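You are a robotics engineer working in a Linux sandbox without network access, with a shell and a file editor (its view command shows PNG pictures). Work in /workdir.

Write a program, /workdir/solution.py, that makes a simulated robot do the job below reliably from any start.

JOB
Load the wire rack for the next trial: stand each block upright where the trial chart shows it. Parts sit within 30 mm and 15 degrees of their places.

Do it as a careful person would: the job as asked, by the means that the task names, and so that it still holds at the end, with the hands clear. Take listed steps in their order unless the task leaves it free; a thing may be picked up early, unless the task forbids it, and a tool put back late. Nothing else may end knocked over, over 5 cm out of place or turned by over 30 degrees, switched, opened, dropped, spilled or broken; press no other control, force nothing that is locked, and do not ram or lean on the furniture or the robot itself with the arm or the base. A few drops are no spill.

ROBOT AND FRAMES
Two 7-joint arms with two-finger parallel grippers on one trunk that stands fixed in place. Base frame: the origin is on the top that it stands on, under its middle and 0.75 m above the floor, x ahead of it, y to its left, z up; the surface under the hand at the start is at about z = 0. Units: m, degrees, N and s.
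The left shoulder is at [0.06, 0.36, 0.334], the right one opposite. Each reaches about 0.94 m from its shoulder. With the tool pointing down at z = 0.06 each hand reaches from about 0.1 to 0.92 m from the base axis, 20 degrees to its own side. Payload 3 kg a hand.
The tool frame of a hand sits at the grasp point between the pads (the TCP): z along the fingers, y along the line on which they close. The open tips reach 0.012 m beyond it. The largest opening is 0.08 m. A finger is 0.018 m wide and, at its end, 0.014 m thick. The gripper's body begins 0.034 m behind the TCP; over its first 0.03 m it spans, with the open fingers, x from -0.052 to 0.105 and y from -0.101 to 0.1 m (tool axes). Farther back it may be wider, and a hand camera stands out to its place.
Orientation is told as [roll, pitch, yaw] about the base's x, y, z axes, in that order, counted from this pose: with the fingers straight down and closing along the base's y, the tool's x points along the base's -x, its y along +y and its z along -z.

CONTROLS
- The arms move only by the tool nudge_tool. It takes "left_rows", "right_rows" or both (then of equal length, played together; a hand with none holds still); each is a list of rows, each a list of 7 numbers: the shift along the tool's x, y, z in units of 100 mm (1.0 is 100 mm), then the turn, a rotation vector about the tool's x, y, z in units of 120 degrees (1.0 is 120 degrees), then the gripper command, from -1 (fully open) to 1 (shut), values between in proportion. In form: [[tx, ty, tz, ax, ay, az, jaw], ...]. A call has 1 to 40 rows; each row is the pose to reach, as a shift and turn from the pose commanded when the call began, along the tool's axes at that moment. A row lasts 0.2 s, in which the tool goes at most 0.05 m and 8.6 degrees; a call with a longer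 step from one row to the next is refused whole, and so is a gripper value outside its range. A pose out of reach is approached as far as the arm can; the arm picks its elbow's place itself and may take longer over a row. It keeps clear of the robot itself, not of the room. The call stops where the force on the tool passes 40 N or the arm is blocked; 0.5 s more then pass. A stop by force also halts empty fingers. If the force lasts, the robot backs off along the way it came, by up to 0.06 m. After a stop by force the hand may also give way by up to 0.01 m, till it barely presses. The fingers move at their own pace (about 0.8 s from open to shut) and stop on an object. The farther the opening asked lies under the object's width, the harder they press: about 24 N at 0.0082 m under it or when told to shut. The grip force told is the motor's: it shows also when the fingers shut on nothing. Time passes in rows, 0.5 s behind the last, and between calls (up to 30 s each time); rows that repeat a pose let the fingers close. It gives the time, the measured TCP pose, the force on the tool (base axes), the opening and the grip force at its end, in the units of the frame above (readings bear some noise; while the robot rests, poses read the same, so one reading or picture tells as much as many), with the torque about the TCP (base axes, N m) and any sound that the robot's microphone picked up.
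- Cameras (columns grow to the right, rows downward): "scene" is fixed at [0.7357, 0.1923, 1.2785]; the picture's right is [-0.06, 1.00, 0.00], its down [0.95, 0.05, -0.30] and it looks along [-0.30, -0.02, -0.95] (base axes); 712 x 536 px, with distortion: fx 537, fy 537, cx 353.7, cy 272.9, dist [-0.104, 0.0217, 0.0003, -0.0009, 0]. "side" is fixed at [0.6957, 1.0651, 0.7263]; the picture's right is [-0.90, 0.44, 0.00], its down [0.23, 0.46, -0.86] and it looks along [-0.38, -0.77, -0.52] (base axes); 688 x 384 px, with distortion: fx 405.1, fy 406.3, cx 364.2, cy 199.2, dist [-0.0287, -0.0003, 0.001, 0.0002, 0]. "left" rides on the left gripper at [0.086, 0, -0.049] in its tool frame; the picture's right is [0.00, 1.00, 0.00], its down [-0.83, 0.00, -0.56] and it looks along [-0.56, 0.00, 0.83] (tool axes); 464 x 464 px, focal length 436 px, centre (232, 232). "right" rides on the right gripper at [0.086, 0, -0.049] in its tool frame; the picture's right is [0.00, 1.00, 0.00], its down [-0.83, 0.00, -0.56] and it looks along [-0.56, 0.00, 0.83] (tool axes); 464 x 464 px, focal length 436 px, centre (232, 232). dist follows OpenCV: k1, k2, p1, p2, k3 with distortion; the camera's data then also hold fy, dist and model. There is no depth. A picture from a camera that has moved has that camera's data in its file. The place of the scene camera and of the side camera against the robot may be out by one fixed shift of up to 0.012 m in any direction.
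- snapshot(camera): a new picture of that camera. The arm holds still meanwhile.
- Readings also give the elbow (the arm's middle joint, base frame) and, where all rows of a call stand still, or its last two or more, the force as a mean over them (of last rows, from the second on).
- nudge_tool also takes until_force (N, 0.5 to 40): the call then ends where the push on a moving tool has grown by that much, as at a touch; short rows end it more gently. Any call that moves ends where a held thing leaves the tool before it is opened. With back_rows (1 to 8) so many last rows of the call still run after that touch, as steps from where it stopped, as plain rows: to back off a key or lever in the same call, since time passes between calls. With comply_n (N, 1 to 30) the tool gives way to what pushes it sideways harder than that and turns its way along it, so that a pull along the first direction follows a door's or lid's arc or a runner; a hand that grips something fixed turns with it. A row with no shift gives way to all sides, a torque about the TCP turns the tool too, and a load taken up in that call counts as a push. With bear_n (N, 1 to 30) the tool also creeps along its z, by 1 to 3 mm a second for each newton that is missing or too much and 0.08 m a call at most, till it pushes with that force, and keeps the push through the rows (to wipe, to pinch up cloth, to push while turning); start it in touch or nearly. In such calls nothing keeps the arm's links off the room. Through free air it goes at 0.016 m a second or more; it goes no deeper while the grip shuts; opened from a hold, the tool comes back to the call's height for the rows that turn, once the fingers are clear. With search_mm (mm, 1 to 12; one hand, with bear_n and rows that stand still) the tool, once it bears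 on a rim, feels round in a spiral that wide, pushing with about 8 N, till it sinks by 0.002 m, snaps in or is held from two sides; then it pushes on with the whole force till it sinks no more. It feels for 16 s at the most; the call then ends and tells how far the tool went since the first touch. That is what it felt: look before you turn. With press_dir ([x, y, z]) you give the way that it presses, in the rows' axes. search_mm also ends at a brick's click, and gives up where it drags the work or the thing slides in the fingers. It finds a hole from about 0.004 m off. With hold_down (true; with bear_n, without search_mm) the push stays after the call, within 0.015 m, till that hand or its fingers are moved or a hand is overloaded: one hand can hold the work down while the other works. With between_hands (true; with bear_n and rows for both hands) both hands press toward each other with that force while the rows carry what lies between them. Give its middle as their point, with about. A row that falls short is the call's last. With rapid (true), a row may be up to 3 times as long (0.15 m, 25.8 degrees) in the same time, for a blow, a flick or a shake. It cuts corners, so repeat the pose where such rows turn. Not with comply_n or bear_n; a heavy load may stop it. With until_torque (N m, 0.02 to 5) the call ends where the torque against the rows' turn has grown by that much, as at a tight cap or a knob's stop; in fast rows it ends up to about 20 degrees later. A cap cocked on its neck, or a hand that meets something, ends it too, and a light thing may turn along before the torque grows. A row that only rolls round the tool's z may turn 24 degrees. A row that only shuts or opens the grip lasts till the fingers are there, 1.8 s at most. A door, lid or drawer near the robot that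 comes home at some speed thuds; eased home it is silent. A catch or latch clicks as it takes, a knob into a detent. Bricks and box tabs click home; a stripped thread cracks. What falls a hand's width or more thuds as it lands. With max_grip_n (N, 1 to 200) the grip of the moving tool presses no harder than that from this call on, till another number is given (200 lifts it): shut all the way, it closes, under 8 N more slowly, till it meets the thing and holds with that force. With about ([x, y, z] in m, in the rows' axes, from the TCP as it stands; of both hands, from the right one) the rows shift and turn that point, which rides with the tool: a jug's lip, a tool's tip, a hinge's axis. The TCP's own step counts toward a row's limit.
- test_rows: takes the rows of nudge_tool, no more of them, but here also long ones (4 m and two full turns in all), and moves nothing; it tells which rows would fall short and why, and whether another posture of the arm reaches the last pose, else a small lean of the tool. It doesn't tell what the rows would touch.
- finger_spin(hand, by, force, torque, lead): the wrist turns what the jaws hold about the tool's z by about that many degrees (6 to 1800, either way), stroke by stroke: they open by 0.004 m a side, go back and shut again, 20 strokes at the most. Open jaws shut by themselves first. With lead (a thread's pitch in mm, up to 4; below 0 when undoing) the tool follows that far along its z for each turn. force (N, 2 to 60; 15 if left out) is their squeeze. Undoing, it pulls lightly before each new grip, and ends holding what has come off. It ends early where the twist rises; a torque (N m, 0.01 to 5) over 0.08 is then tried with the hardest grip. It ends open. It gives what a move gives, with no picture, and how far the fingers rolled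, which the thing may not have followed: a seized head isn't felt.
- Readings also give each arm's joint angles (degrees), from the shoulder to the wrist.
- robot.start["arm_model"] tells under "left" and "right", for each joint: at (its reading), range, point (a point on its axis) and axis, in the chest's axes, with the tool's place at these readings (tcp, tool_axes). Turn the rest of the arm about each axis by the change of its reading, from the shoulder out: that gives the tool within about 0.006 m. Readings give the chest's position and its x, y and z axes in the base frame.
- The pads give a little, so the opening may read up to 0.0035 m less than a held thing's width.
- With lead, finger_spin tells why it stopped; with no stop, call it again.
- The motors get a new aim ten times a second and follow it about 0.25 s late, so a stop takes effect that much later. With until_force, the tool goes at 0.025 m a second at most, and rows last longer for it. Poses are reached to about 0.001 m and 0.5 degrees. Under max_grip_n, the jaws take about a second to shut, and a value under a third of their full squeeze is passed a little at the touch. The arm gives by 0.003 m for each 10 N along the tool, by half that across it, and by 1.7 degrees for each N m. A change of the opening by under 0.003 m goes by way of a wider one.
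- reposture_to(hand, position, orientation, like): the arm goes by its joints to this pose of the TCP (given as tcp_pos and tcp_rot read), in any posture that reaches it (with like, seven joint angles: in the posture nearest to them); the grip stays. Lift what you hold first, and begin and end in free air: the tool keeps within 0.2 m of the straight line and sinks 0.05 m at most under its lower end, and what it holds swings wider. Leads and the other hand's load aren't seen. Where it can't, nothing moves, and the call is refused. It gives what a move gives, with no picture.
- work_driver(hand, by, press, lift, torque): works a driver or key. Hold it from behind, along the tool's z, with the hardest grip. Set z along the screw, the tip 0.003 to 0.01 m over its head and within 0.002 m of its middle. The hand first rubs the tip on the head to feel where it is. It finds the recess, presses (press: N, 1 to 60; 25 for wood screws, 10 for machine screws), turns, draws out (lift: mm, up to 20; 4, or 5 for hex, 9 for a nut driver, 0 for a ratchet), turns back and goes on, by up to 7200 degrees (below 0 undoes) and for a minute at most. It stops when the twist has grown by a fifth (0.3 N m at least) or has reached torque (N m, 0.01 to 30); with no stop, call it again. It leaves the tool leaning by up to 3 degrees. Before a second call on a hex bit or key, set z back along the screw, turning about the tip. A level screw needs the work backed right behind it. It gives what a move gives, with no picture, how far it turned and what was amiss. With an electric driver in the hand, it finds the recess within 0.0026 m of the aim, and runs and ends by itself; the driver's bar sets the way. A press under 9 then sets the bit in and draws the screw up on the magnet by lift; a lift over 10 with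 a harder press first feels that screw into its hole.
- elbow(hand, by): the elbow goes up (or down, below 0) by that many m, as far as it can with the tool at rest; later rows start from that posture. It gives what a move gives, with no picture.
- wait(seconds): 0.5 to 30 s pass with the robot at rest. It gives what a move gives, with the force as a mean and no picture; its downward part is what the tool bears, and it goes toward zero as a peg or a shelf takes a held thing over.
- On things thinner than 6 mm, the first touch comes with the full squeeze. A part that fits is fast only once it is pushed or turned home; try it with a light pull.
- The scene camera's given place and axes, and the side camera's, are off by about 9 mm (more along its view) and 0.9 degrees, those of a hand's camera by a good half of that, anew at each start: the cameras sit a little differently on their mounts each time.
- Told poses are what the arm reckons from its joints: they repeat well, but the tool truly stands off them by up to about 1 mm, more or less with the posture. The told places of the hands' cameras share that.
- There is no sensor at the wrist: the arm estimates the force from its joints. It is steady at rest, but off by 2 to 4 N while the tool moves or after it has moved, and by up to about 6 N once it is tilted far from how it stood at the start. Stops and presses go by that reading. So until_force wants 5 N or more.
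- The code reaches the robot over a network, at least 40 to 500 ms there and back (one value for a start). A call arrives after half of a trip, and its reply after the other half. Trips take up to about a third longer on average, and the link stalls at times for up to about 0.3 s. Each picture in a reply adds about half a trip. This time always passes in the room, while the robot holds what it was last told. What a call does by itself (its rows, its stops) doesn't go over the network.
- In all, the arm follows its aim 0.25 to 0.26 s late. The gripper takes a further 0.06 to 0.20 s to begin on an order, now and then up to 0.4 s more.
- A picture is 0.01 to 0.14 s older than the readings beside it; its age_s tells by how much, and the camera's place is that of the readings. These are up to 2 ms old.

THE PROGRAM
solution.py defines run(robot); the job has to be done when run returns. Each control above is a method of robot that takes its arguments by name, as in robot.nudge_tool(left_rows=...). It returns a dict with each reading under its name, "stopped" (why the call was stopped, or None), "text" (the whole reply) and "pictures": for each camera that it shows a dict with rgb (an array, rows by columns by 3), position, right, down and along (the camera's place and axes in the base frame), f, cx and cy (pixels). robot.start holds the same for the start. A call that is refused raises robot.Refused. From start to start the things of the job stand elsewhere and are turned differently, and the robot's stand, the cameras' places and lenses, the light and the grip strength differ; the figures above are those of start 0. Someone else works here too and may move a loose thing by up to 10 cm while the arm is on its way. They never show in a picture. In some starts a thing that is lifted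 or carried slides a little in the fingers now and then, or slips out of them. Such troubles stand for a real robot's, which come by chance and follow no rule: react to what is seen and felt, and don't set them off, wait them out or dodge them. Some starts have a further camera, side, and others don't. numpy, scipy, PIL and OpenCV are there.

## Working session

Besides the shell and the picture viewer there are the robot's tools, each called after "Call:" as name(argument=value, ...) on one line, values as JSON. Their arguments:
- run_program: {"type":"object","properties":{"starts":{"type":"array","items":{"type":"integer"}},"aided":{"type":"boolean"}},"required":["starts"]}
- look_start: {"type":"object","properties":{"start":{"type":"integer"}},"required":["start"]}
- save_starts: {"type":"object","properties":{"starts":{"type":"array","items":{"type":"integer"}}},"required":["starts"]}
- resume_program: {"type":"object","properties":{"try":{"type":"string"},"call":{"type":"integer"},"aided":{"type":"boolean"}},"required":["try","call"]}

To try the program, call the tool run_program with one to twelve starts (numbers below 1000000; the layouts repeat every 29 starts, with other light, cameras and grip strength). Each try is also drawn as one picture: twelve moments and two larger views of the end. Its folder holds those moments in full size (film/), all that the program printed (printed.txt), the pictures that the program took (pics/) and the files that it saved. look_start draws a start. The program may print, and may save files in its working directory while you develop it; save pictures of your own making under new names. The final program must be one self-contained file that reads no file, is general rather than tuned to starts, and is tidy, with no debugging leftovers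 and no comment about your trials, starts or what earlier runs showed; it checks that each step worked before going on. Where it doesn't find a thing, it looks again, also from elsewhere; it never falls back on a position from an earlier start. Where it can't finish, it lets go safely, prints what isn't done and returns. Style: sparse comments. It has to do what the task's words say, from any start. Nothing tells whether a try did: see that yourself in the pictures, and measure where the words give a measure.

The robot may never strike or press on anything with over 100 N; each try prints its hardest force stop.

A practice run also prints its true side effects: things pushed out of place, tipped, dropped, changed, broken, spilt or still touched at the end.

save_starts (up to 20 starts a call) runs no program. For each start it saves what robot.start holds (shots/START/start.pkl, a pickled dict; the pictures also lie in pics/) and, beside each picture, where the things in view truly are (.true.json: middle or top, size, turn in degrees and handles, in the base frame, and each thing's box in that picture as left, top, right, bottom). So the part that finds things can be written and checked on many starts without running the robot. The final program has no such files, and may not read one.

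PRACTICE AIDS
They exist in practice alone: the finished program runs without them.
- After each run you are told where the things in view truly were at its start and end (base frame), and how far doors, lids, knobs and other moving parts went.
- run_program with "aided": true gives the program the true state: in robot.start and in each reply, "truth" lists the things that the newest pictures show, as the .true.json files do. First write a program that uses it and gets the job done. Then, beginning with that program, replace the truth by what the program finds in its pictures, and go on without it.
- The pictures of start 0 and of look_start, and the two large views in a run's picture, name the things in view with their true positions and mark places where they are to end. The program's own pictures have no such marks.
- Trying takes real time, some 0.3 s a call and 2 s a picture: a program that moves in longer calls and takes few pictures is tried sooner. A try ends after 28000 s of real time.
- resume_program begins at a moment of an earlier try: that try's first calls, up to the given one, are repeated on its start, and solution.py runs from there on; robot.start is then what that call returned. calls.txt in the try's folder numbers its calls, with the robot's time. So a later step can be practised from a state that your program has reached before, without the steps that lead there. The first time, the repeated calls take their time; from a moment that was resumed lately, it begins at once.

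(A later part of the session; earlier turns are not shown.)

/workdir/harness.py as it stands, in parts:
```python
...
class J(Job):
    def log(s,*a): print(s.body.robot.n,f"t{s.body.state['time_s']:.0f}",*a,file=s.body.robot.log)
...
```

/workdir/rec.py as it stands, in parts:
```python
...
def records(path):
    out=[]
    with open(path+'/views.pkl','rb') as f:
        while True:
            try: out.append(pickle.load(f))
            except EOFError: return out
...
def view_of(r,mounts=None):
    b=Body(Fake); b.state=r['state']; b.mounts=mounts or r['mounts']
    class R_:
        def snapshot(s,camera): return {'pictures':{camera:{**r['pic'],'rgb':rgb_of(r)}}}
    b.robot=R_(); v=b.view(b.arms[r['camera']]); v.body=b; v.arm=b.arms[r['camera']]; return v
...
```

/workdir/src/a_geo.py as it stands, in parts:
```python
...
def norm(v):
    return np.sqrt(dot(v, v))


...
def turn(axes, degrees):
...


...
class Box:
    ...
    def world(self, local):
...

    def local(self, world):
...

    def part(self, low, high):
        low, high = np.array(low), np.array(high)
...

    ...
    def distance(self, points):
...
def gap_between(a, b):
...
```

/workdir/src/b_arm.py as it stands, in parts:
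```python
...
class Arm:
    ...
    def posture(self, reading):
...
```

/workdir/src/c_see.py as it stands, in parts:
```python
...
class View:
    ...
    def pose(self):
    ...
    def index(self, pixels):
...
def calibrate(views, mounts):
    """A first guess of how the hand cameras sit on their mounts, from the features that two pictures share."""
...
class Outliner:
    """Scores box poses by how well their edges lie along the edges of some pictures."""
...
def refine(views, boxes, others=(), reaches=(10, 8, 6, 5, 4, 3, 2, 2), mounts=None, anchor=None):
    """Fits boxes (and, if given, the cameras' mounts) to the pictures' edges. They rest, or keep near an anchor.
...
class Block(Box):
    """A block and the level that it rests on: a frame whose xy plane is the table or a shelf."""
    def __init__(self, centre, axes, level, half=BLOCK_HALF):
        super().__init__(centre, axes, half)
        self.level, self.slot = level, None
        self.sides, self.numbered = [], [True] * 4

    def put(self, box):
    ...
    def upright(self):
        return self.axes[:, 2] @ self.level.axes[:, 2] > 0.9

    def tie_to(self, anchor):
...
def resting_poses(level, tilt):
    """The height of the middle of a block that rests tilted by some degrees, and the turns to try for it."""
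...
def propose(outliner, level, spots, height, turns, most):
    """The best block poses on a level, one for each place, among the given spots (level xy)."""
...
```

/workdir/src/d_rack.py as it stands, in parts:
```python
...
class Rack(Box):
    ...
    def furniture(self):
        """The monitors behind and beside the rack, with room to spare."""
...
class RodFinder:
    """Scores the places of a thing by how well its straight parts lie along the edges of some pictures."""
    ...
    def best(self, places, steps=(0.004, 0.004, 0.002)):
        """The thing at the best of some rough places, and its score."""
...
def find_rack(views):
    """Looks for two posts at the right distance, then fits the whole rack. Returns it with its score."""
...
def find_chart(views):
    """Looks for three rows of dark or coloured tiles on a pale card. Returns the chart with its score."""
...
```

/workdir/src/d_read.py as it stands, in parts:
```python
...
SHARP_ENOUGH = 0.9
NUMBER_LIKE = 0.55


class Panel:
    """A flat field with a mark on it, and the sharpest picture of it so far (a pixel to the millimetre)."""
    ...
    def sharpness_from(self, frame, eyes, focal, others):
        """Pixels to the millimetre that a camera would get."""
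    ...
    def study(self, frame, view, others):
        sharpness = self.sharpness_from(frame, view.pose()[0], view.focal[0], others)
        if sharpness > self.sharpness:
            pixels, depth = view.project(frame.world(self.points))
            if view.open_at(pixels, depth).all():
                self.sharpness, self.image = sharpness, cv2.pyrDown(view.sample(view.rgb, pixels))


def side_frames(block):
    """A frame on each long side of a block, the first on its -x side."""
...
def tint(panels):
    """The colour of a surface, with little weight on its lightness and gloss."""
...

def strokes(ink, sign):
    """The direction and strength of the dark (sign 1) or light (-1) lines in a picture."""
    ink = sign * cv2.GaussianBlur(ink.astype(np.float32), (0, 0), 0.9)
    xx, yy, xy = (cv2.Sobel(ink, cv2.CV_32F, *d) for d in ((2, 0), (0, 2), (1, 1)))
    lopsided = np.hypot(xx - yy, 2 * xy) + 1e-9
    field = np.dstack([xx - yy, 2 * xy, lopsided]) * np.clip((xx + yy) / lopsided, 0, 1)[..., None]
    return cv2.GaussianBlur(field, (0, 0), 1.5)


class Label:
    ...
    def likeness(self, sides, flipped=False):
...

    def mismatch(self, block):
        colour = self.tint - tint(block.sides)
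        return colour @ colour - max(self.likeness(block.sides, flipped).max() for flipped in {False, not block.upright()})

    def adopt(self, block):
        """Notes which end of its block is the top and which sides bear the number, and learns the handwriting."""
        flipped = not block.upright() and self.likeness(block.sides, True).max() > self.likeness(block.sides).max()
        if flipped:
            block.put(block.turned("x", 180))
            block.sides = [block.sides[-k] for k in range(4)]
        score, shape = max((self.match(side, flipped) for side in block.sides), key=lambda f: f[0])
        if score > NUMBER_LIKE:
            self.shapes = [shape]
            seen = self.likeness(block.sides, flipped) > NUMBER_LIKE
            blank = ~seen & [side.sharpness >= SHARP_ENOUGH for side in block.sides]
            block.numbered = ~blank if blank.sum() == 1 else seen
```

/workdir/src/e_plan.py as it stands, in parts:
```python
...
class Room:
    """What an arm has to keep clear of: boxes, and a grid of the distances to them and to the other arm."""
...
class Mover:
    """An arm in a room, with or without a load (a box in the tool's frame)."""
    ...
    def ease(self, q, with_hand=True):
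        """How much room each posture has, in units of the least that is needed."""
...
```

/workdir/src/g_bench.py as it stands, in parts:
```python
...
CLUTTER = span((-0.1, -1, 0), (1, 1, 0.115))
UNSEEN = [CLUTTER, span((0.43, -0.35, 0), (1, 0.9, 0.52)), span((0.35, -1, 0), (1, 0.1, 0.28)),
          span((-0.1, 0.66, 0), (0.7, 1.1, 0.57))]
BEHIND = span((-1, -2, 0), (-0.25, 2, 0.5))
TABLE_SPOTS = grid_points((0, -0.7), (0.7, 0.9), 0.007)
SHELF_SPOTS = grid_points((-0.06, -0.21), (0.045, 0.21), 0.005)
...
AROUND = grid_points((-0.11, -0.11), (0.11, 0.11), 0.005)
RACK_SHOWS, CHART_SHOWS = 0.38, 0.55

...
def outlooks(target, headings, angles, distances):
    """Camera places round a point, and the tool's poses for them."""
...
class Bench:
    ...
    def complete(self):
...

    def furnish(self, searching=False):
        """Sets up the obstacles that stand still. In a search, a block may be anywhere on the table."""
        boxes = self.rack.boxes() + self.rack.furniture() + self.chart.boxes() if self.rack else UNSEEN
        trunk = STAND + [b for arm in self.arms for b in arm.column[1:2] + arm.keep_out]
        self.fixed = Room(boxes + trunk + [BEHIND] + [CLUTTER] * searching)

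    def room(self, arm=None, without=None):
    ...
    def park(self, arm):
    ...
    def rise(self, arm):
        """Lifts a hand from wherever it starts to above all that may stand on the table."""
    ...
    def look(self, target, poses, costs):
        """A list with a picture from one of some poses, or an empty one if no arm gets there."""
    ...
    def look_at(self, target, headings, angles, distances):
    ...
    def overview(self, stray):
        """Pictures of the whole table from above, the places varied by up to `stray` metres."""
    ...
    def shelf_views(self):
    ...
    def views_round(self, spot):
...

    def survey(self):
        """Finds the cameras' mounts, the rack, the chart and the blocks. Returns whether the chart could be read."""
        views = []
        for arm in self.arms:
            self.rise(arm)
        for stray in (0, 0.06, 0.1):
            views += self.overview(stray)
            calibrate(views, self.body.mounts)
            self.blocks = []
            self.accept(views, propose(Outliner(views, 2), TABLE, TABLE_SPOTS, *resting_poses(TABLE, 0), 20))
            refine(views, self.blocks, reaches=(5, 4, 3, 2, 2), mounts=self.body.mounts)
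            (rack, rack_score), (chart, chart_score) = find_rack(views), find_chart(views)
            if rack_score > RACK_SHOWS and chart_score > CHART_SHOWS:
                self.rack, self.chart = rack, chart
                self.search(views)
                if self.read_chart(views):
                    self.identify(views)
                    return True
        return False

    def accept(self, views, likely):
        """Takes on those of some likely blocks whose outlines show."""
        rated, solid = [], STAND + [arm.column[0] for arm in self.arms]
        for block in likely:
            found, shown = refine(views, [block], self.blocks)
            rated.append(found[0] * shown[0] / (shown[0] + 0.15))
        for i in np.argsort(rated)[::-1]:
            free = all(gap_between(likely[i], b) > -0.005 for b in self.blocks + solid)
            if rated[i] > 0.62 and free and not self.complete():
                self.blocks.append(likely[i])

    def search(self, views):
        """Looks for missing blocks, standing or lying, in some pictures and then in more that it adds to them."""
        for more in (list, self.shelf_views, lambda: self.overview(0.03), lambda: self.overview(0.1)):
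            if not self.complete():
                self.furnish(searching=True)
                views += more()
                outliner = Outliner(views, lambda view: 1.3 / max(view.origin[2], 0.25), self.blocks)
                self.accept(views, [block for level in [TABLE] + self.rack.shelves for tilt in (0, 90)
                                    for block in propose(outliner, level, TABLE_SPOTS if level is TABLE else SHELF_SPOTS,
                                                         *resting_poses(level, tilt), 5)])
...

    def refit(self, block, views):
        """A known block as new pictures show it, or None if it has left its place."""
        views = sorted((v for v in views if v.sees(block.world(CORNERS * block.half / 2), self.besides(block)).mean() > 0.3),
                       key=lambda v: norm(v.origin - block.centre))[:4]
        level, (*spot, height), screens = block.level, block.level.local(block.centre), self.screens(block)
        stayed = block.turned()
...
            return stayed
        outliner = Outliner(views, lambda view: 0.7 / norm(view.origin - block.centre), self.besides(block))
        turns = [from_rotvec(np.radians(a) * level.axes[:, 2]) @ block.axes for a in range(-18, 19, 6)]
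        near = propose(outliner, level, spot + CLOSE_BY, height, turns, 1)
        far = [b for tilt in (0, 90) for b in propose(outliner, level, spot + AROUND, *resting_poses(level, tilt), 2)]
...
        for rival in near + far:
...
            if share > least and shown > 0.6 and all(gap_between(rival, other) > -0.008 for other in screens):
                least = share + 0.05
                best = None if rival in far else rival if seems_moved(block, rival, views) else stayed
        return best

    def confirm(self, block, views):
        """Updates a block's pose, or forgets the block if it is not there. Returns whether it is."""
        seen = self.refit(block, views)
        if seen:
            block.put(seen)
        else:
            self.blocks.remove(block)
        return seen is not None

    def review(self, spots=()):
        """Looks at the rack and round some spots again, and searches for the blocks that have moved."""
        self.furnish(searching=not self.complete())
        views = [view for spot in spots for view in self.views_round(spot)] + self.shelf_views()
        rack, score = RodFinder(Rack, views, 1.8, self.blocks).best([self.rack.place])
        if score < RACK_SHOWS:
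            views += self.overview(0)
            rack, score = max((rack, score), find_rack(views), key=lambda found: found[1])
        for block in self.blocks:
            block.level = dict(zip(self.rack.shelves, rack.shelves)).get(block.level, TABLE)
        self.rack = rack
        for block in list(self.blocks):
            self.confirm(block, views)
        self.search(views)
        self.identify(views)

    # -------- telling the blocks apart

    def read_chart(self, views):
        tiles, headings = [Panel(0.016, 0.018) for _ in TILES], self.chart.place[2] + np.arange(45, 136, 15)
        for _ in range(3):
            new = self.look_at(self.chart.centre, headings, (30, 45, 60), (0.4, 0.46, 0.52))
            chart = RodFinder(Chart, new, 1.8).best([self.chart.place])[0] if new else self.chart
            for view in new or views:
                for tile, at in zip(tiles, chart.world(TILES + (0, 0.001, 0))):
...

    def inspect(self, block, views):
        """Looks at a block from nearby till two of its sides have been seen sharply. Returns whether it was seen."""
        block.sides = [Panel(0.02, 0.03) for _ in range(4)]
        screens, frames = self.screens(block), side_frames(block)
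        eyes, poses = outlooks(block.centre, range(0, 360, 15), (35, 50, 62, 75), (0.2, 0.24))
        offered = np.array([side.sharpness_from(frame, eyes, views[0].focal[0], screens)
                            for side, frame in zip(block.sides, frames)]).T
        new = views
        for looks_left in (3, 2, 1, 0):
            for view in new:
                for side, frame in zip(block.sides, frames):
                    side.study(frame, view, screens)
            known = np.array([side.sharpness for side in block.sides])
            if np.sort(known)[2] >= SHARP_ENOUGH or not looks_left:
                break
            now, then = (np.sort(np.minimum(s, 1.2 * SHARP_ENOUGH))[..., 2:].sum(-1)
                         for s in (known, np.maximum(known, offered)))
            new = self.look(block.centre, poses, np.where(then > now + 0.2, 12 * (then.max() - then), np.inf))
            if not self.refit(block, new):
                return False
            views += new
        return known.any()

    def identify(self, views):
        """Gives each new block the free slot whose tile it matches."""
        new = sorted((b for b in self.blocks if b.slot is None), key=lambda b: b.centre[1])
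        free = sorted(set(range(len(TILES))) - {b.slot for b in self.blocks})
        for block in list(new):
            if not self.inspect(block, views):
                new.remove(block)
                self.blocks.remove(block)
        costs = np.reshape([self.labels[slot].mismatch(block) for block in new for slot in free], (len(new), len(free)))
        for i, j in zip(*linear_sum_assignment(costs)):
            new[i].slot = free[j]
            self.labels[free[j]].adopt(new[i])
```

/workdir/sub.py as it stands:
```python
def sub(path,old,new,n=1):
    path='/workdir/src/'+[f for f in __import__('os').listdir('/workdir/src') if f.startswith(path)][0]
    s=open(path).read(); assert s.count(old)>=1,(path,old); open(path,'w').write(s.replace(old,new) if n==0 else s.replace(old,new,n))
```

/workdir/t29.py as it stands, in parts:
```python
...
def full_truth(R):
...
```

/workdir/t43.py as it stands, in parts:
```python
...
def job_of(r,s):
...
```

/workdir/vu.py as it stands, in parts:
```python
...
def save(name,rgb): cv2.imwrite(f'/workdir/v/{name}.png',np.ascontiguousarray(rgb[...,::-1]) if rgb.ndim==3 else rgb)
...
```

```bash
cd /workdir; cat t43.py t42.py t29.py t60.py | cut -c1-260
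```

```text
from t29 import *
from sim import Sim
def job_of(r,s):
    j=Job(Sim(s%29)); j.rack,j.chart,j.blocks=scene_of(r); return j
def tr(r): return [t for t in r['truth'] if t['name']=='block']
def cases(runs):
  for run in runs:
    R=records(run); s=int(run.split('start')[1])
    for r in R:
        if r['tag'] not in('take','deliver') or r['hand']: continue
        v=view_of(r); j=job_of(r,s); p,Rr=v.body.pose(v.arm)
        T=tr(r)
        if not T: continue
        b=min(j.blocks,key=lambda b:angle_between(b.centre-v.origin,v.told_axes[:,2])+100*norm(b.centre-p))
        C=np.array([t['centre'] for t in T]); t=T[norm(C-b.centre).argmin()]
        yield s,r,v,j,b,t
if __name__=='__main__':
  ims=[]; E=[]
  for s,r,v,j,b,t in cases(sorted(glob.glob('runs/013*'))):
        n=j.refit(b,[v]); e0=norm(b.centre-t['centre']); e1=norm(n.centre-t['centre']) if n else -1
        E.append((e0,e1))
        if e0<0.03 and (not n or e1>0.004):
            print(s,r['n'],r['tag'],b.slot,b.centre.round(3),f'{e0*1000:.1f} -> {e1*1000:.1f}', n and ((n.centre-t['centre'])*1000).round(0))
            ims.append(cv2.putText(cv2.resize(draw(v,[n or b]),(280,280),interpolation=cv2.INTER_AREA)[::-1,::-1].copy(),f"{s} {r['n']} {e0*1000:.0f}>{e1*1000:.0f}",(3,15),0,0.5,(0,255,0),1))
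  E=np.array(E); print(len(E),np.percentile(E*1000,[50,75,90,95],axis=0).round(1)); save('a',grid(ims[:30],6))
from t29 import *
from sim import Sim
def job_of(r,s):
    j=Job(Sim(s%29)); j.rack,j.chart,j.blocks=scene_of(r); j.furnish(); return j
if __name__=='__main__':
  for s in (44,59,61):
    R=records(f'runs/013_start{s}'); r=next(r for r in R if r['tag']=='take'); j=job_of(r,s)
    b=next(b for b in j.blocks if b.slot==7); room=j.room(without=b)
    face=min(range(4),key=lambda k:-b.turned('z',90*k).axes[0,0])
    for arm in j.arms:
      for lean in (53,61,70):
        mover=j.mover_for(arm,room,b,lean); out=[]
        for opening,aside,twist in ((.076,0,0),(.074,-.005,0),(.074,0,10),(.078,-.004,10),(.08,-.004,15),(.08,0,20),(.08,-.007,5)):
            held=b.turned('z',90*face); held=Box(held.world((0,aside,0)),held.axes@turn('z',twist)); p,Rr=holding(held,mover.load)
            g=swept_gaps(arm.hand(opening),p[None],Rr[None],room.boxes)[0]; g2=swept_gaps(arm.hand(opening),p[None],Rr[None],[b])[0]
            e=mover.ease(arm.postures(p,Rr),False); st=station(mover,p,Rr,b,opening,True,True); st2=station(mover,p,Rr,b,opening,True,False)
            out.append(f"{g*1000:4.1f}/{g2*1000:4.1f} e{e.max() if len(e) else 0:3.1f} {len(st.q) if st else 0:3d} {len(st2.q) if st2 else 0:3d}")
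        d=j.best_drop(mover,j.slot_places(7,b.half))
        print(s,arm.name[0],lean,' | '.join(out),d and round(d.cost,1))
from rec import *
def scene_of(r):
    rack=Rack(*r['rack']); B=[]
    for c,a,h,slot,l in r['blocks']:
        b=Block(c,a,TABLE if l<0 else rack.shelves[l],h); b.slot=slot; B.append(b)
    return rack,Chart(*r['chart']),B
def full_truth(R):
    return next([t for t in r['truth'] if t['name']=='block'] for r in R if sum(t['name']=='block' for t in r['truth'])==12)
if __name__=='__main__':
  D=[]
  for run in sorted(glob.glob('runs/009*')):
    if not os.path.exists(run+'/views.pkl'): continue
    R=records(run); m=R[-1]['mounts']; rack,chart,B=scene_of(R[-1]); V=[view_of(r,m) for r in R if r['tag']!='shelf_views']
    T=full_truth(R); C=np.array([t['centre'] for t in T])
    tiles=[Panel(0.015,0.018) for _ in TILES]
    for v in V:
        for t,at in zip(tiles,chart.world(TILES)): t.study(Box(at,chart.axes),v,B+[rack])
    S={}
    for b in B:
        sides=[Panel(0.02,0.03) for _ in range(4)]
        for v in V:
            for p,f in zip(sides,side_frames(b)): p.study(f,v,[o for o in B if o is not b]+rack.boxes())
        S[norm(C-b.centre).argmin()]=[(p.sharpness,p.image) for p in sides]
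    tags=[r['tag'] for r in R]
    print(run,len(B),len(S),'err',max(norm(C-b.centre).min() for b in B).round(4),{t:tags.count(t) for t in set(tags)},min(t.sharpness for t in tiles).round(1),np.sort([sorted(s[0] for s in S[k])[2] for k in S])[:3].round(1))
    D.append(([t.image for t in tiles],S))
  pickle.dump(D,open('labels.pkl','wb'))
  ims=[]
  for tiles,S in D:
    for k in range(12):
        two=sorted(S[k],key=lambda s:-s[0])[:2]; im=np.zeros((62,114,3),np.uint8)
        im[:36,:30]=tiles[k]; im[:60,31:71]=two[0][1][:60,:40]; im[:60,72:112]=two[1][1][:60,:40]; ims.append(cv2.resize(im,None,fx=1.4,fy=1.4))
  save('a',grid(ims,12))
from t49 import *
def surveys():
  for run in sorted(glob.glob('runs/009*'))+sorted(glob.glob('runs/013*')):
    if not os.path.exists(run+'/views.pkl'): continue
    s=int(run.split('start')[1]); A=records(run); R=[]
    for r in A:
        if r['tag']!='overview': break
        R.append(r)
    yield s,R,A
if __name__=='__main__':
  out={}; RE=[(10,8,6,5,4,3,2,2),(10,8,6,5,4,3,3),(10,8,6,5,4,4)]
  for s,n,j,V,true,false,C in dataset(2):
    for key,reaches in enumerate(RE):
        rs=np.random.default_rng(1)
        for b in true+false:
            ok=b in true; t=b.turned(); others=j.besides(b)
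            if ok: t=Block(b.centre+b.level.axes[:,:2]@rs.uniform(-0.0035,0.0035,2),from_rotvec(np.radians(rs.uniform(-6,6))*b.level.axes[:,2])@b.axes,b.level)
            f,sh=refine(V,[t],others,reaches)
            if ok and sh[0]>0.9 or not ok and all(gap_between(t,o)>-0.008 for o in j.blocks+j.rack.boxes()) and norm(C-t.centre).min()>0.015:
                out.setdefault(('review',key),[]).append((ok,f[0]*sh[0]/(sh[0]+0.15),b.slot in(8,10)))
  for s,R,A in surveys():
    m={h:np.zeros(6) for h in SIDES}; V=[view_of(r,m) for r in R]; calibrate(V,m); C=np.unique([t['centre'] for r in R for t in tr(r)],axis=0)
    P=propose(Outliner(V,2),TABLE,TABLE_SPOTS,*resting_poses(TABLE,0),20)
    for key,reaches in enumerate(RE):
        for b in P:
            t=b.turned(); f,sh=refine(V,[t],[],reaches); d=norm(C-t.centre).min()
            if d<0.008 or norm(C-t.centre).min()>0.05: out.setdefault(('survey',key),[]).append((d<0.008,f[0]*sh[0]/(sh[0]+0.15),0))
  for k,o in out.items():
    o=np.array(o,float); T=o[:,0]>0
    print(k,T.sum(),(~T).sum(),'true',np.percentile(o[T,1],[0,2,5,10,25,50]).round(2),'false',np.percentile(o[~T,1],[50,90,98,100]).round(2),np.sort(o[T&(o[:,2]>0),1]).round(2)[:8])
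```

```bash
cd /workdir; cp -r src src_bak1; cat > e1.py <<'EOF'
from sub import sub
sub('g_','''        found, shown = np.ravel(refine(views, [stayed], screens, (6, 4, 3, 2, 2), anchor=block))
        if shown < 0.4 or found > 0.72:
            return stayed
''','''        found, shown = np.ravel(refine(views, [stayed], screens, (8, 6, 5, 4), anchor=block))
        if shown < 0.4 or found > 0.84:
            return stayed
''')
sub('g_','''        best, least = (stayed if found > 0.38 else None), max(found + 0.15, 0.6)
        for rival in near + far:
            share, shown = np.ravel(refine(views, [rival], screens))
''','''        best, least = (stayed if found > 0.44 else None), max(found + 0.12, 0.7)
        for rival in near + far:
            share, shown = np.ravel(refine(views, [rival], screens, (10, 8, 6, 5, 4, 4)))
''')
sub('g_','''        return [view for y, z in ((0.11, 0.14), (0.11, -0.08), (-0.11, -0.08), (-0.11, 0.14)) for view in
                self.look_at(self.rack.world((FRONT, y, z)), range(-30, 31, 15), (55, 65, 75), (0.36, 0.42))]
''','''        return [view for side, z in ((1, 0.14), (1, -0.08), (-1, -0.08), (-1, 0.14)) for view in
                self.look_at(self.rack.world((FRONT, 0.04 * side, z)), self.rack.place[2] - side * np.array([15, 25, 35]),
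                             (55, 65, 75), (0.38, 0.44))]
''')
EOF
python e1.py; export OMP_NUM_THREADS=1; timeout 570 python t58.py 2>&1 | tail -30
```

```text
single 59 387 8 gone None
single 61 236 4 moved bad [-0.012 -0.007  0.003]
single 61 317 11 moved bad [ 0.007 -0.005  0.   ]
single 61 330 11 moved bad [ 0.01  -0.003 -0.001]
single 61 330 11 moved bad [ 0.01  -0.003 -0.001]
single 61 578 10 gone None
single {0.002: Counter({'stay': 424, 'moved bad': 5, 'gone': 3}), 0.01: Counter({'moved': 130, 'stay bad': 56, 'gone': 14, 'moved bad': 8, 'stay': 8}), 0.02: Counter({'moved': 144, 'stay bad': 35, 'gone': 20, 'moved bad': 17}), 0.06: Counter({'gone': 157, 'stay bad': 36, 'moved bad': 4, 'moved': 1})}
multi 13 287 6 moved [ 0.001 -0.     0.   ]
multi 13 287 1 moved [-0.001  0.001  0.   ]
multi 13 287 1 moved [-0.001 -0.001  0.   ]
multi 13 287 3 moved [ 0.001 -0.001  0.001]
multi 13 287 3 moved [ 0.002 -0.001  0.001]
multi 44 158 1 moved [0. 0. 0.]
multi 44 158 9 moved [ 0. -0. -0.]
multi 44 158 2 moved [-0.001  0.002  0.001]
multi 44 158 6 moved [ 0.001  0.    -0.   ]
multi 44 545 0 moved [0.002 0.001 0.001]
multi 44 545 0 moved [-0.001  0.     0.001]
multi 44 545 11 moved [ 0.001 -0.    -0.001]
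multi 44 545 11 moved [ 0.001 -0.    -0.001]
multi 61 431 0 moved [ 0.001 -0.001  0.001]
multi 61 431 0 moved [-0.002 -0.001  0.001]
multi 61 431 1 moved [-0.001  0.     0.001]
multi 61 431 1 moved [0.002 0.    0.001]
multi 61 431 5 moved [0.    0.    0.002]
multi 61 431 5 moved [-0.     0.     0.002]
multi 61 431 2 moved [-0.001 -0.002  0.001]
multi 61 431 2 moved [-0.002  0.001  0.001]
multi 61 617 3 gone None
multi {0.002: Counter({'stay': 194, 'moved': 21, 'gone': 1}), 0.01: Counter({'moved': 57, 'stay bad': 36, 'moved bad': 9, 'gone': 3, 'stay': 3}), 0.02: Counter({'moved': 67, 'stay bad': 28, 'gone': 8, 'moved bad': 5}), 0.06: Counter({'gone': 63, 'stay bad': 20, 'moved': 5})}
```

```bash
cd /workdir; cat > e2.py <<'EOF'
from sub import sub
# ---- d_read
sub('d_read','''NUMBER_LIKE = 0.55
''','''NUMBER_LIKE = 0.55
SELDOM_INVERTED = 0.12
''')
sub('d_read','''def strokes(ink, sign):''','''def flap_sign(strips):
    """Above 0 where strips along a block's sides show the thin seam of its lid near their upper end."""
    total = 0
    for strip in strips:
        if strip.sharpness > 0.8:
            profile = np.log(strip.image.mean((1, 2)) + 15)
            line = np.minimum(profile[:-4], profile[4:]) - profile[2:-2]
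            total += (line[1:14].max() - line[-14:-1].max()) * strip.sharpness
    return np.clip(2 * total, -0.1, 0.1)


def strokes(ink, sign):''')
sub('d_read','''    def mismatch(self, block):
        colour = self.tint - tint(block.sides)
        return colour @ colour - max(self.likeness(block.sides, flipped).max() for flipped in {False, not block.upright()})
''','''    def both_ways(self, block):
        """The likeness of a block's number, read as it is and upside down."""
        return self.likeness(block.sides).max(), self.likeness(block.sides, True).max() - SELDOM_INVERTED * block.upright()

    def mismatch(self, block):
        colour = self.tint - tint(block.sides)
        return colour @ colour - max(self.both_ways(block))
''')
sub('d_read','''        flipped = not block.upright() and self.likeness(block.sides, True).max() > self.likeness(block.sides).max()
''','''        as_is, reversed_ = self.both_ways(block)
        flipped = reversed_ > as_is + flap_sign(block.strips)
''')
# ---- c_see
sub('c_','''        self.sides, self.numbered = [], [True] * 4
''','''        self.sides, self.strips, self.numbered = [], [], [True] * 4
''')
sub('c_','''        return self.axes[:, 2] @ self.level.axes[:, 2] > 0.9
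''','''        return self.axes[:, 2] @ self.level.axes[:, 2] > 0.98

    def settled(self):
        """The same block, raised or lowered till it touches its level."""
        up = self.level.axes[:, 2]
        sink = self.level.local(self.centre)[2] - abs(up @ self.axes) @ self.half
        return Block(self.centre - sink * up, self.axes, self.level, self.half)
''')
# ---- g_bench
sub('g_','''    def furnish(self, searching=False):
        """Sets up the obstacles that stand still. In a search, a block may be anywhere on the table."""
        boxes = self.rack.boxes() + self.rack.furniture() + self.chart.boxes() if self.rack else UNSEEN
        trunk = STAND + [b for arm in self.arms for b in arm.column[1:2] + arm.keep_out]
        self.fixed = Room(boxes + trunk + [BEHIND] + [CLUTTER] * searching)
''','''    def furnish(self, wary=False):
        """Sets up the obstacles that stand still. When wary, it allows for a block anywhere on the table or the rack."""
        boxes = self.rack.boxes() + self.rack.furniture() + self.chart.boxes() if self.rack else UNSEEN
        trunk = STAND + [b for arm in self.arms for b in arm.column[1:2] + arm.keep_out]
        self.fixed = Room(boxes + trunk + [BEHIND])
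        if wary:
            room = Room([CLUTTER, self.rack.shelves[0].part((FRONT, -RAIL, 0), (BACK, RAIL, 0.11))], base=self.fixed)
            for arm in self.arms:
                if Mover(arm, room).ease(self.body.posture(arm)) < 1:
                    self.park(arm)
            self.fixed = room
''')
s=open('src/g_bench.py').read()
a=s.index('    def survey(self):'); b=s.index('    def refit(self')
s=s[:a]+'''    def survey(self):
        """Finds the cameras' mounts, the rack, the chart and the blocks. Returns whether the chart could be read."""
        views = []
        for arm in self.arms:
            self.rise(arm)
        for stray in (0, 0.06, 0.1):
            views += self.overview(stray)
            calibrate(views, self.body.mounts)
            self.blocks = []
            self.accept(views, propose(Outliner(views, 2), TABLE, TABLE_SPOTS, *resting_poses(TABLE, 0), 20))
            refine(views, self.blocks, reaches=(5, 4, 3, 2, 2), mounts=self.body.mounts)
            (rack, rack_score), (chart, chart_score) = find_rack(views), find_chart(views)
            if rack_score > RACK_SHOWS and chart_score > CHART_SHOWS:
                self.rack, self.chart = rack, chart
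                self.blocks = [block for block in self.blocks if not self.in_rack(block.centre)]
                self.furnish(wary=True)
                if self.read_chart(views):
                    self.search(views)
                    self.identify(views, self.body.mounts)
                    return True
        return False

    def in_rack(self, points):
        """Whether points are over the bottom shelf."""
        return (abs(self.rack.shelves[2].local(points)[..., :2]) < (BACK, RAIL)).all(-1)

    def fits_in(self, block):
        solid = STAND + [arm.column[0] for arm in self.arms] + (self.rack.boxes() if self.rack else [])
        return not self.complete() and all(gap_between(block, b) > -0.008 for b in self.blocks + solid)

    def accept(self, views, likely):
        """Takes on those of some likely blocks whose outlines show. Returns the doubtful ones, the best first."""
        rated = {}
        for block in likely:
            found, shown = refine(views, [block], self.blocks)
            rated[block] = found[0] * shown[0] / (shown[0] + 0.15)
        likely = sorted(likely, key=rated.get, reverse=True)
        for block in likely:
            if rated[block] > 0.62 and self.fits_in(block):
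                self.blocks.append(block)
        return [block for block in likely if rated[block] > 0.42 and self.fits_in(block)]

    def proposals(self, views, tilts):
        outliner = Outliner(views, lambda view: 1.3 / max(view.origin[2], 0.25), self.blocks)
        table = TABLE_SPOTS[~self.in_rack(np.pad(TABLE_SPOTS, ((0, 0), (0, 1))))]
        for level, tilt in itertools.product([TABLE] + self.rack.shelves, tilts):
            spots = table if level is TABLE else SHELF_SPOTS
            if tilt % 90 and level is TABLE:
                spots = spots[Room(self.blocks, base=self.solid).distance(np.c_[spots, np.full(len(spots), 0.08)]) < 0.055]
            yield from propose(outliner, level, spots, *resting_poses(level, tilt), 2 if tilt % 90 else 5)

    def search(self, views):
        """Looks for missing blocks, standing, lying or leaning, in some pictures and then in more that it adds to them."""
        for more, tilts in ((list, (0, 90)), (self.shelf_views, (0, 90)), (lambda: self.overview(0.03), (0, 90)),
                            (list, (20, 40, 55, 70)), (lambda: self.overview(0.1), (0, 90, 30, 60))):
            if not self.complete():
                self.furnish(wary=True)
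                views += more()
                for block in self.accept(views, list(self.proposals(views, tilts)))[:2]:
                    if self.fits_in(block):
                        self.blocks.append(block)
                        if not self.looks_real(block, views):
                            self.blocks.remove(block)
        self.furnish()

'''+s[b:]
a=s.index('    def confirm(self'); b=s.index('    # -------- telling')
s=s[:a]+'''    def review(self, spots=()):
        """Looks at the rack and round some spots again, and searches for the blocks that have moved."""
        self.furnish(wary=True)
        views = [view for spot in spots for view in self.views_round(spot)] + self.shelf_views()
        rack, score = RodFinder(Rack, views, 1.8, self.blocks).best([self.rack.place])
        if score < RACK_SHOWS:
            views += self.overview(0)
            rack, score = max((rack, score), find_rack(views), key=lambda found: found[1])
        for block in self.blocks:
            block.level = dict(zip(self.rack.shelves, rack.shelves)).get(block.level, TABLE)
        self.rack = rack
        for block in list(self.blocks):
            seen = self.refit(block, views)
            if seen:
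                block.put(seen)
            else:
                self.blocks.remove(block)
        self.search(views)
        self.identify(views)

'''+s[b:]
a=s.index('    def inspect(self')
s=s[:a]+'''    def inspect(self, block, views):
        """Looks at a block from nearby till two of its sides have been seen sharply. Returns whether it was seen."""
        block.sides, block.strips = ([Panel(*size) for _ in range(4)] for size in ((0.02, 0.03), (0.015, 0.048)))
        screens, frames = self.screens(block), side_frames(block)
        eyes, poses = outlooks(block.centre, range(0, 360, 15), (35, 50, 62, 75), (0.2, 0.24))
        offered = np.array([side.sharpness_from(frame, eyes, views[0].focal[0], screens)
                            for side, frame in zip(block.sides, frames)]).T
        new = views
        for looks_left in (3, 2, 1, 0):
            for view, (panel, frame) in itertools.product(new, zip(block.sides + block.strips, 2 * frames)):
                panel.study(frame, view, screens)
            known = np.array([side.sharpness for side in block.sides])
            if np.sort(known)[2] >= SHARP_ENOUGH or not looks_left:
                break
            now, then = (np.sort(np.minimum(s, 1.2 * SHARP_ENOUGH))[..., 2:].sum(-1)
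                         for s in (known, np.maximum(known, offered)))
            new = self.look(block.centre, poses, np.where(then > now + 0.2, 12 * (then.max() - then), np.inf))
            views += new
            if not self.refit(block, new):
                return False
        return known.any()

    def free_slots(self):
        return sorted(set(range(len(TILES))) - {b.slot for b in self.blocks})

    def looks_real(self, block, views):
        """Whether a doubtful outline, seen from nearby, has the colour and number of a missing block."""
        return self.inspect(block, views) and min(self.labels[slot].mismatch(block) for slot in self.free_slots()) < LOOKS_RIGHT

    def identify(self, views, mounts=None):
        """Gives each new block the free slot whose tile it matches, and fits it to the closer pictures."""
        new = sorted((b for b in self.blocks if b.slot is None), key=lambda b: b.centre[1])
        for block in list(new):
            if not self.inspect(block, views):
                new.remove(block)
                self.blocks.remove(block)
        if new:
            refine(views, new, [b for b in self.screens() if b not in new], (3, 2, 2), mounts)
            free = self.free_slots()
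            for i, j in zip(*linear_sum_assignment([[self.labels[slot].mismatch(b) for slot in free] for b in new])):
                new[i].slot = free[j]
                self.labels[free[j]].adopt(new[i])
'''
s=s.replace('''RACK_SHOWS, CHART_SHOWS = 0.38, 0.55''','''RACK_SHOWS, CHART_SHOWS, LOOKS_RIGHT = 0.38, 0.55, -0.42''')
s=s.replace('''        self.fixed = Room(boxes + trunk + [BEHIND])
''','''        self.fixed = self.solid = Room(boxes + trunk + [BEHIND])
''').replace("base=self.fixed)\n            for arm","base=self.solid)\n            for arm")
open('src/g_bench.py','w').write(s)
EOF
python e2.py && python -c "import dev" && cat > t62.py <<'EOF'
# label evidence on recorded surveys: mismatch of true blocks, of ghosts, and flips
from t43 import *
import dev
rs=np.random.default_rng(0); own=[]; ghost=[]; flips=[]
for run in sorted(glob.glob('runs/009*'))+sorted(glob.glob('runs/013*')):
    if not os.path.exists(run+'/views.pkl'): continue
    s=int(run.split('start')[1]); A=records(run); k=next((i for i,r in enumerate(A) if r['tag']=='take' or 'review' in r['callers']),len(A)-1); R=A[:k]
    m=A[k]['mounts']; j=job_of(A[k],s); V=[view_of(r,m) for r in R]; j.look=lambda *a:[]; j.look_at=lambda *a:[]
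    j.read_chart(V); C=np.array([t['centre'] for t in full_truth(A)])
    for b in j.blocks:
        d=norm(C-b.centre)
        if d.min()>0.01 or not j.inspect(b,list(V)): continue
        L=j.labels[d.argmin()]; a,r=L.both_ways(b); own.append((d.argmin(),L.mismatch(b))); flips.append((d.argmin(),a+flap_sign(b.strips)-r,flap_sign(b.strips)))
    for b in list(j.blocks):
        for _ in range(3):
            g=Block(b.centre+turn('z',rs.uniform(0,360))@(rs.uniform(0.06,0.09),0,0),turn('z',rs.uniform(0,90)),b.level)
            if all(gap_between(g,o)>0 for o in j.blocks) and j.inspect(g,list(V)) and max(p.sharpness for p in g.sides)>0.9:
                M=[L.mismatch(g) for L in j.labels]; ghost.append((np.argmin(M),min(M)))
own,ghost,flips=map(np.array,(own,ghost,flips))
for k in range(12): print(k,'own',np.sort(own[own[:,0]==k,1])[[0,-3,-2,-1]].round(2),'ghost',np.sort(ghost[ghost[:,0]==k,1])[:5].round(2),(ghost[:,0]==k).sum(),'flip margin',np.sort(flips[flips[:,0]==k,1])[:3].round(2),'flap',np.sort(flips[flips[:,0]==k,2])[:4].round(2))
EOF
export OMP_NUM_THREADS=1; timeout 550 python t62.py
```

```text
0 own [-0.87 -0.74 -0.7  -0.7 ] ghost [] 0 flip margin [0.14 0.15 0.17] flap [-0.1 -0.1 -0.1 -0.1]
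1 own [-0.86 -0.81 -0.8  -0.78] ghost [-0.36] 1 flip margin [0.27 0.38 0.43] flap [-0.1   0.05  0.08  0.08]
2 own [-0.76 -0.69 -0.66 -0.56] ghost [-0.69] 1 flip margin [0.23 0.25 0.28] flap [-0.1 -0.1 -0.1 -0.1]
3 own [-0.89 -0.85 -0.84 -0.84] ghost [-0.54 -0.49 -0.45 -0.43 -0.41] 6 flip margin [0.06 0.08 0.09] flap [-0.1  -0.1  -0.1  -0.06]
4 own [-0.88 -0.85 -0.83 -0.81] ghost [] 0 flip margin [0.16 0.16 0.18] flap [-0.1  -0.1  -0.1  -0.08]
5 own [-0.52 -0.4  -0.4  -0.37] ghost [-0.33 -0.32 -0.32 -0.32 -0.32] 45 flip margin [0.02 0.09 0.12] flap [-0.1  -0.03 -0.    0.01]
6 own [-0.95 -0.9  -0.88 -0.87] ghost [] 0 flip margin [0.2  0.45 0.46] flap [-0.1   0.04  0.05  0.05]
7 own [-0.55 -0.53 -0.52 -0.49] ghost [] 0 flip margin [0.15 0.17 0.17] flap [0.03 0.05 0.05 0.05]
8 own [-0.86 -0.83 -0.83 -0.82] ghost [-0.7  -0.57 -0.54 -0.54 -0.5 ] 30 flip margin [0.31 0.42 0.46] flap [-0.1   0.07  0.08  0.08]
9 own [-0.76 -0.69 -0.67 -0.61] ghost [] 0 flip margin [0.33 0.35 0.36] flap [-0.1 -0.1 -0.1 -0.1]
10 own [-0.96 -0.93 -0.93 -0.92] ghost [-0.79 -0.74 -0.7  -0.67 -0.65] 62 flip margin [0.02 0.03 0.03] flap [-0.1 -0.1 -0.1 -0.1]
11 own [-0.54 -0.51 -0.49 -0.44] ghost [-0.45 -0.17] 2 flip margin [0.02 0.02 0.06] flap [-0.1  -0.1  -0.06  0.  ]
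```

```bash
cd /workdir; cat > t63.py <<'EOF'
from t43 import *
rows=[]
for run in ['runs/013_start13','runs/013_start44','runs/013_start61','runs/009_start30']:
    s=int(run.split('start')[1]); A=records(run); k=next((i for i,r in enumerate(A) if r['tag']=='take' or 'review' in r['callers']),len(A)-1); R=A[:k]
    m=A[k]['mounts']; j=job_of(A[k],s); V=[view_of(r,m) for r in R]; j.look=lambda *a:[]
    refine(V,j.blocks,j.rack.boxes(),(3,2,2),m)
    C=np.array([t['centre'] for t in full_truth(A)]); row=np.zeros((100,12*66,3),np.uint8)
    for b in j.blocks:
        d=norm(C-b.centre); j.inspect(b,list(V)); i=d.argmin()
        for n,p in enumerate(sorted(b.strips,key=lambda p:-p.sharpness)[:2]):
            if p.sharpness: im=p.image[:96,:30]; im=np.clip((np.log(im+15)-np.log(np.median(im,(0,1))+15))*200+128,0,255); row[:96,i*66+31*n:i*66+31*n+30]=im
    rows.append(row)
save('a',cv2.resize(np.vstack(rows),None,fx=2,fy=2))
EOF
export OMP_NUM_THREADS=1; python t63.py
```

```text
(no output)
```

View /workdir/v/a.png

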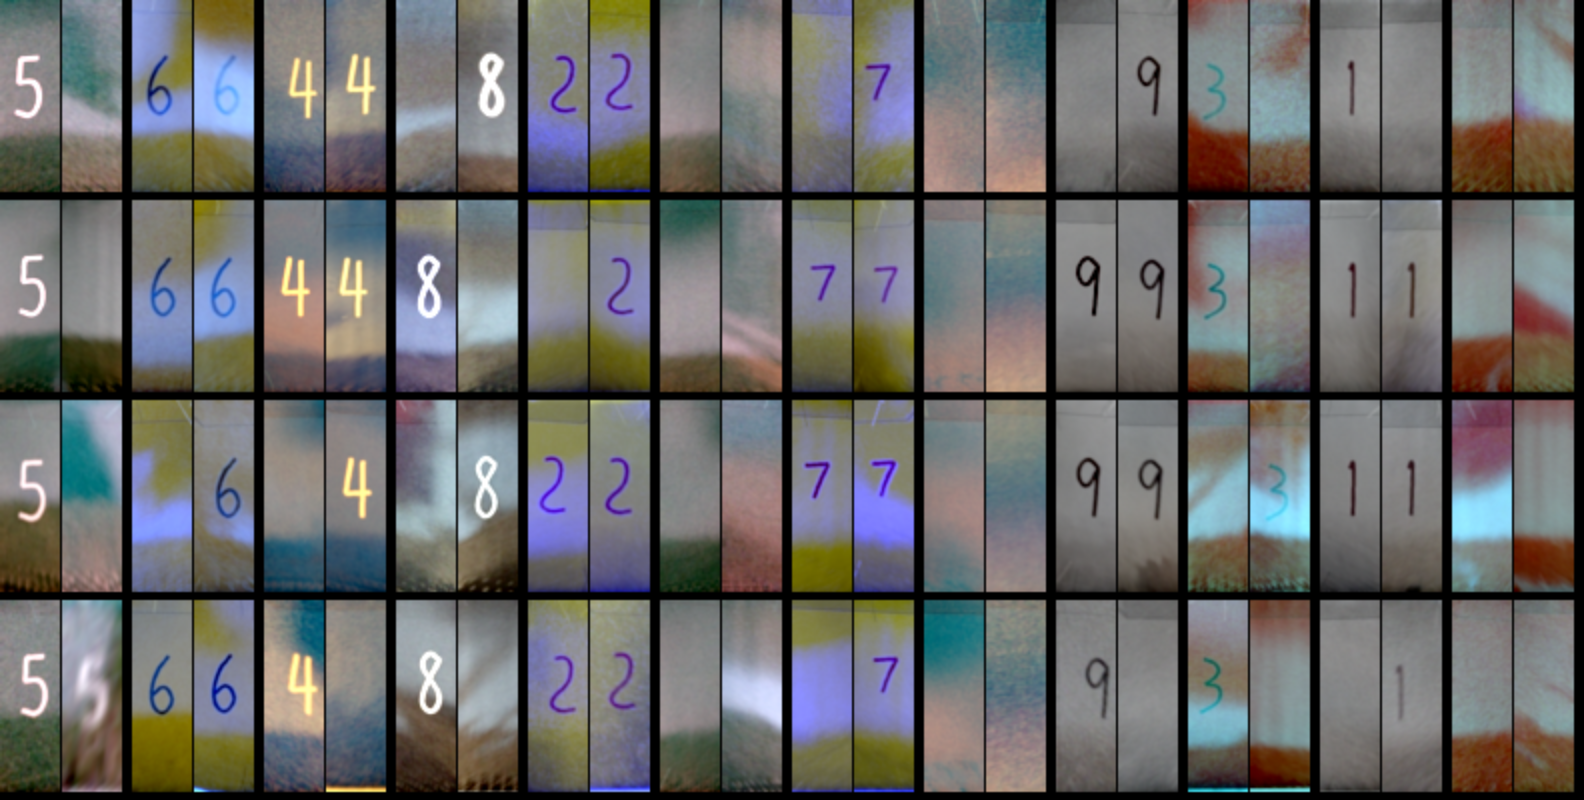

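```bash
cd /workdir; cat > e3.py <<'EOF'
from sub import sub
sub('d_read','''            total += (line[1:14].max() - line[-14:-1].max()) * strip.sharpness
    return np.clip(2 * total, -0.1, 0.1)
''','''            total += np.clip(line[2:14].max() - line[-14:-2].max(), -0.02, 0.02) * strip.sharpness
    return np.clip(2 * total, -0.08, 0.08)
''')
sub('d_read','''        score, shape = max((self.match''','''        self.tint = tint(block.sides)
        score, shape = max((self.match''')
sub('d_read','''        return colour @ colour - max(self.both_ways(block))
''','''        return colour @ colour - max(self.both_ways(block))

    def fits(self, block):
        """A colourless block has to show its number very clearly, since the table looks much like it."""
        return self.mismatch(block) < (-0.35 if norm(self.tint[:3]) > 0.3 else -0.8)
''')
sub('d_read','''"""Notes which end of its block is the top and which sides bear the number, and learns the handwriting."""''',
 '''"""Notes which end of its block is the top and which sides bear the number, and learns how the block looks."""''')
s=open('src/g_bench.py').read()
a=s.index('    def inspect(self')
s=s[:a]+'''    def study(self, block, views):
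        """Takes the sharpest pictures of a block's sides from some views. Returns how sharp they are."""
        block.sides, block.strips = ([Panel(*size) for _ in range(4)] for size in ((0.02, 0.03), (0.015, 0.048)))
        screens = self.screens(block)
        for view in sorted(views, key=lambda v: norm(v.origin - block.centre)):
            for panel, frame in zip(block.sides + block.strips, 2 * side_frames(block)):
                panel.study(frame, view, screens)
        return np.array([side.sharpness for side in block.sides])

    def inspect(self, block, views):
        """Looks at a block from nearby till two of its sides have been seen sharply. Returns whether it was seen."""
        known = self.study(block, views)
        eyes, poses = outlooks(block.centre, range(0, 360, 15), (35, 50, 62, 75), (0.2, 0.24))
        offered = np.array([side.sharpness_from(frame, eyes, views[0].focal[0], self.screens(block))
                            for side, frame in zip(block.sides, side_frames(block))]).T
        for _ in range(3):
            if np.sort(known)[2] >= SHARP_ENOUGH:
                break
            now, then = (np.sort(np.minimum(s, 1.2 * SHARP_ENOUGH))[..., 2:].sum(-1)
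                         for s in (known, np.maximum(known, offered)))
            new = self.look(block.centre, poses, np.where(then > now + 0.2, 12 * (then.max() - then), np.inf))
            views += new
            if not self.refit(block, new):
                return False
            known = self.study(block, views)
        return known.any()

    def free_slots(self):
        return sorted(set(range(len(TILES))) - {b.slot for b in self.blocks})

    def looks_real(self, block, views):
        """Whether a doubtful outline, seen from nearby, has the colour and number of a missing block."""
        return self.inspect(block, views) and any(self.labels[slot].fits(block) for slot in self.free_slots())

    def identify(self, views, mounts=None):
        """Fits each new block to close pictures and gives it the free slot whose tile it matches."""
        for block in sorted((b for b in self.blocks if b.slot is None), key=lambda b: b.centre[1]):
            if not self.inspect(block, views):
                self.blocks.remove(block)
        new, free = [b for b in self.blocks if b.slot is None], self.free_slots()
        if new:
            refine(views, new, [b for b in self.screens() if b not in new], (3, 2, 2), mounts)
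            costs = [[self.labels[slot].mismatch(b) for slot in free] if self.study(b, views).any() else [0] * len(free)
                     for b in new]
            for i, j in zip(*linear_sum_assignment(costs)):
                new[i].slot = free[j]
                self.labels[free[j]].adopt(new[i])
'''
s=s.replace('''RACK_SHOWS, CHART_SHOWS, LOOKS_RIGHT = 0.38, 0.55, -0.42''','''RACK_SHOWS, CHART_SHOWS = 0.38, 0.55''')
s=s.replace('''            costs = [[self.labels[slot].mismatch(b) for slot in free] if self.study(b, views).any() else [0] * len(free)
                     for b in new]
            for i, j in zip(*linear_sum_assignment(costs)):
                new[i].slot = free[j]
                self.labels[free[j]].adopt(new[i])
''','''        for block in list(new):
            if not self.study(block, views).any():
                new.remove(block)
                self.blocks.remove(block)
        costs = np.reshape([self.labels[slot].mismatch(block) for block in new for slot in free], (len(new), len(free)))
        for i, j in zip(*linear_sum_assignment(costs)):
            new[i].slot = free[j]
            self.labels[free[j]].adopt(new[i])
''')
open('src/g_bench.py','w').write(s)
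sub('d_read','''        sharpness = self.sharpness_from(frame, view.pose()[0], view.focal[0], others)
        if sharpness > self.sharpness:
''','''        eye, focal = view.pose()[0], view.focal[0]
        sharpness = self.sharpness_from(frame, eye, focal, ())
        if sharpness > self.sharpness and self.sharpness_from(frame, eye, focal, others):
''')
EOF
python e3.py; sed -i 's/    j.read_chart(V); C=/    j.read_chart(V); refine(V,j.blocks,j.rack.boxes(),(3,2,2),m); C=/; s/    for b in list(j.blocks):/    print(s,[round(float(norm(L.tint[:3])),2) for L in j.labels]) if s in (13,30) else 0\n    for b in []:/' t62.py; sed -i 's/^own,ghost,flips=.*/own,ghost,flips=map(np.array,(own,[(0,0)],flips))/' t62.py; export OMP_NUM_THREADS=1; timeout 550 python t62.py
```

```text
30 [0.44, 0.89, 0.94, 0.02, 0.86, 0.45, 0.87, 0.94, 0.02, 0.88, 0.02, 0.91]
13 [0.45, 0.88, 0.96, 0.04, 0.87, 0.46, 0.88, 0.96, 0.01, 0.9, 0.01, 0.92]
0 own [-0.82 -0.74 -0.71 -0.71] ghost [0] 1 flip margin [0.22 0.23 0.23] flap [-0.05 -0.04 -0.02 -0.02]
1 own [-0.86 -0.82 -0.8  -0.77] ghost [] 0 flip margin [0.37 0.42 0.42] flap [0.05 0.06 0.07 0.08]
2 own [-0.78 -0.69 -0.67 -0.53] ghost [] 0 flip margin [0.29 0.35 0.37] flap [-0.    0.    0.01  0.02]
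3 own [-0.89 -0.85 -0.84 -0.83] ghost [] 0 flip margin [0.13 0.15 0.16] flap [-0.04 -0.03 -0.02  0.01]
4 own [-0.88 -0.83 -0.83 -0.82] ghost [] 0 flip margin [0.21 0.27 0.29] flap [-0.03  0.04  0.06  0.06]
5 own [-0.52 -0.41 -0.39 -0.37] ghost [] 0 flip margin [0.07 0.11 0.14] flap [-0.05 -0.01  0.02  0.02]
6 own [-0.95 -0.92 -0.91 -0.87] ghost [] 0 flip margin [0.43 0.44 0.45] flap [0.05 0.05 0.05 0.06]
7 own [-0.55 -0.53 -0.52 -0.49] ghost [] 0 flip margin [0.14 0.15 0.17] flap [0.02 0.03 0.05 0.05]
8 own [-0.84 -0.82 -0.82 -0.82] ghost [] 0 flip margin [0.41 0.42 0.43] flap [0.05 0.07 0.07 0.07]
9 own [-0.75 -0.68 -0.68 -0.63] ghost [] 0 flip margin [0.4  0.45 0.46] flap [-0.    0.02  0.02  0.03]
10 own [-0.96 -0.93 -0.92 -0.91] ghost [] 0 flip margin [0.09 0.15 0.15] flap [-0.04  0.01  0.02  0.05]
11 own [-0.54 -0.5  -0.49 -0.43] ghost [] 0 flip margin [0.05 0.12 0.13] flap [-0.07 -0.    0.01  0.02]
```

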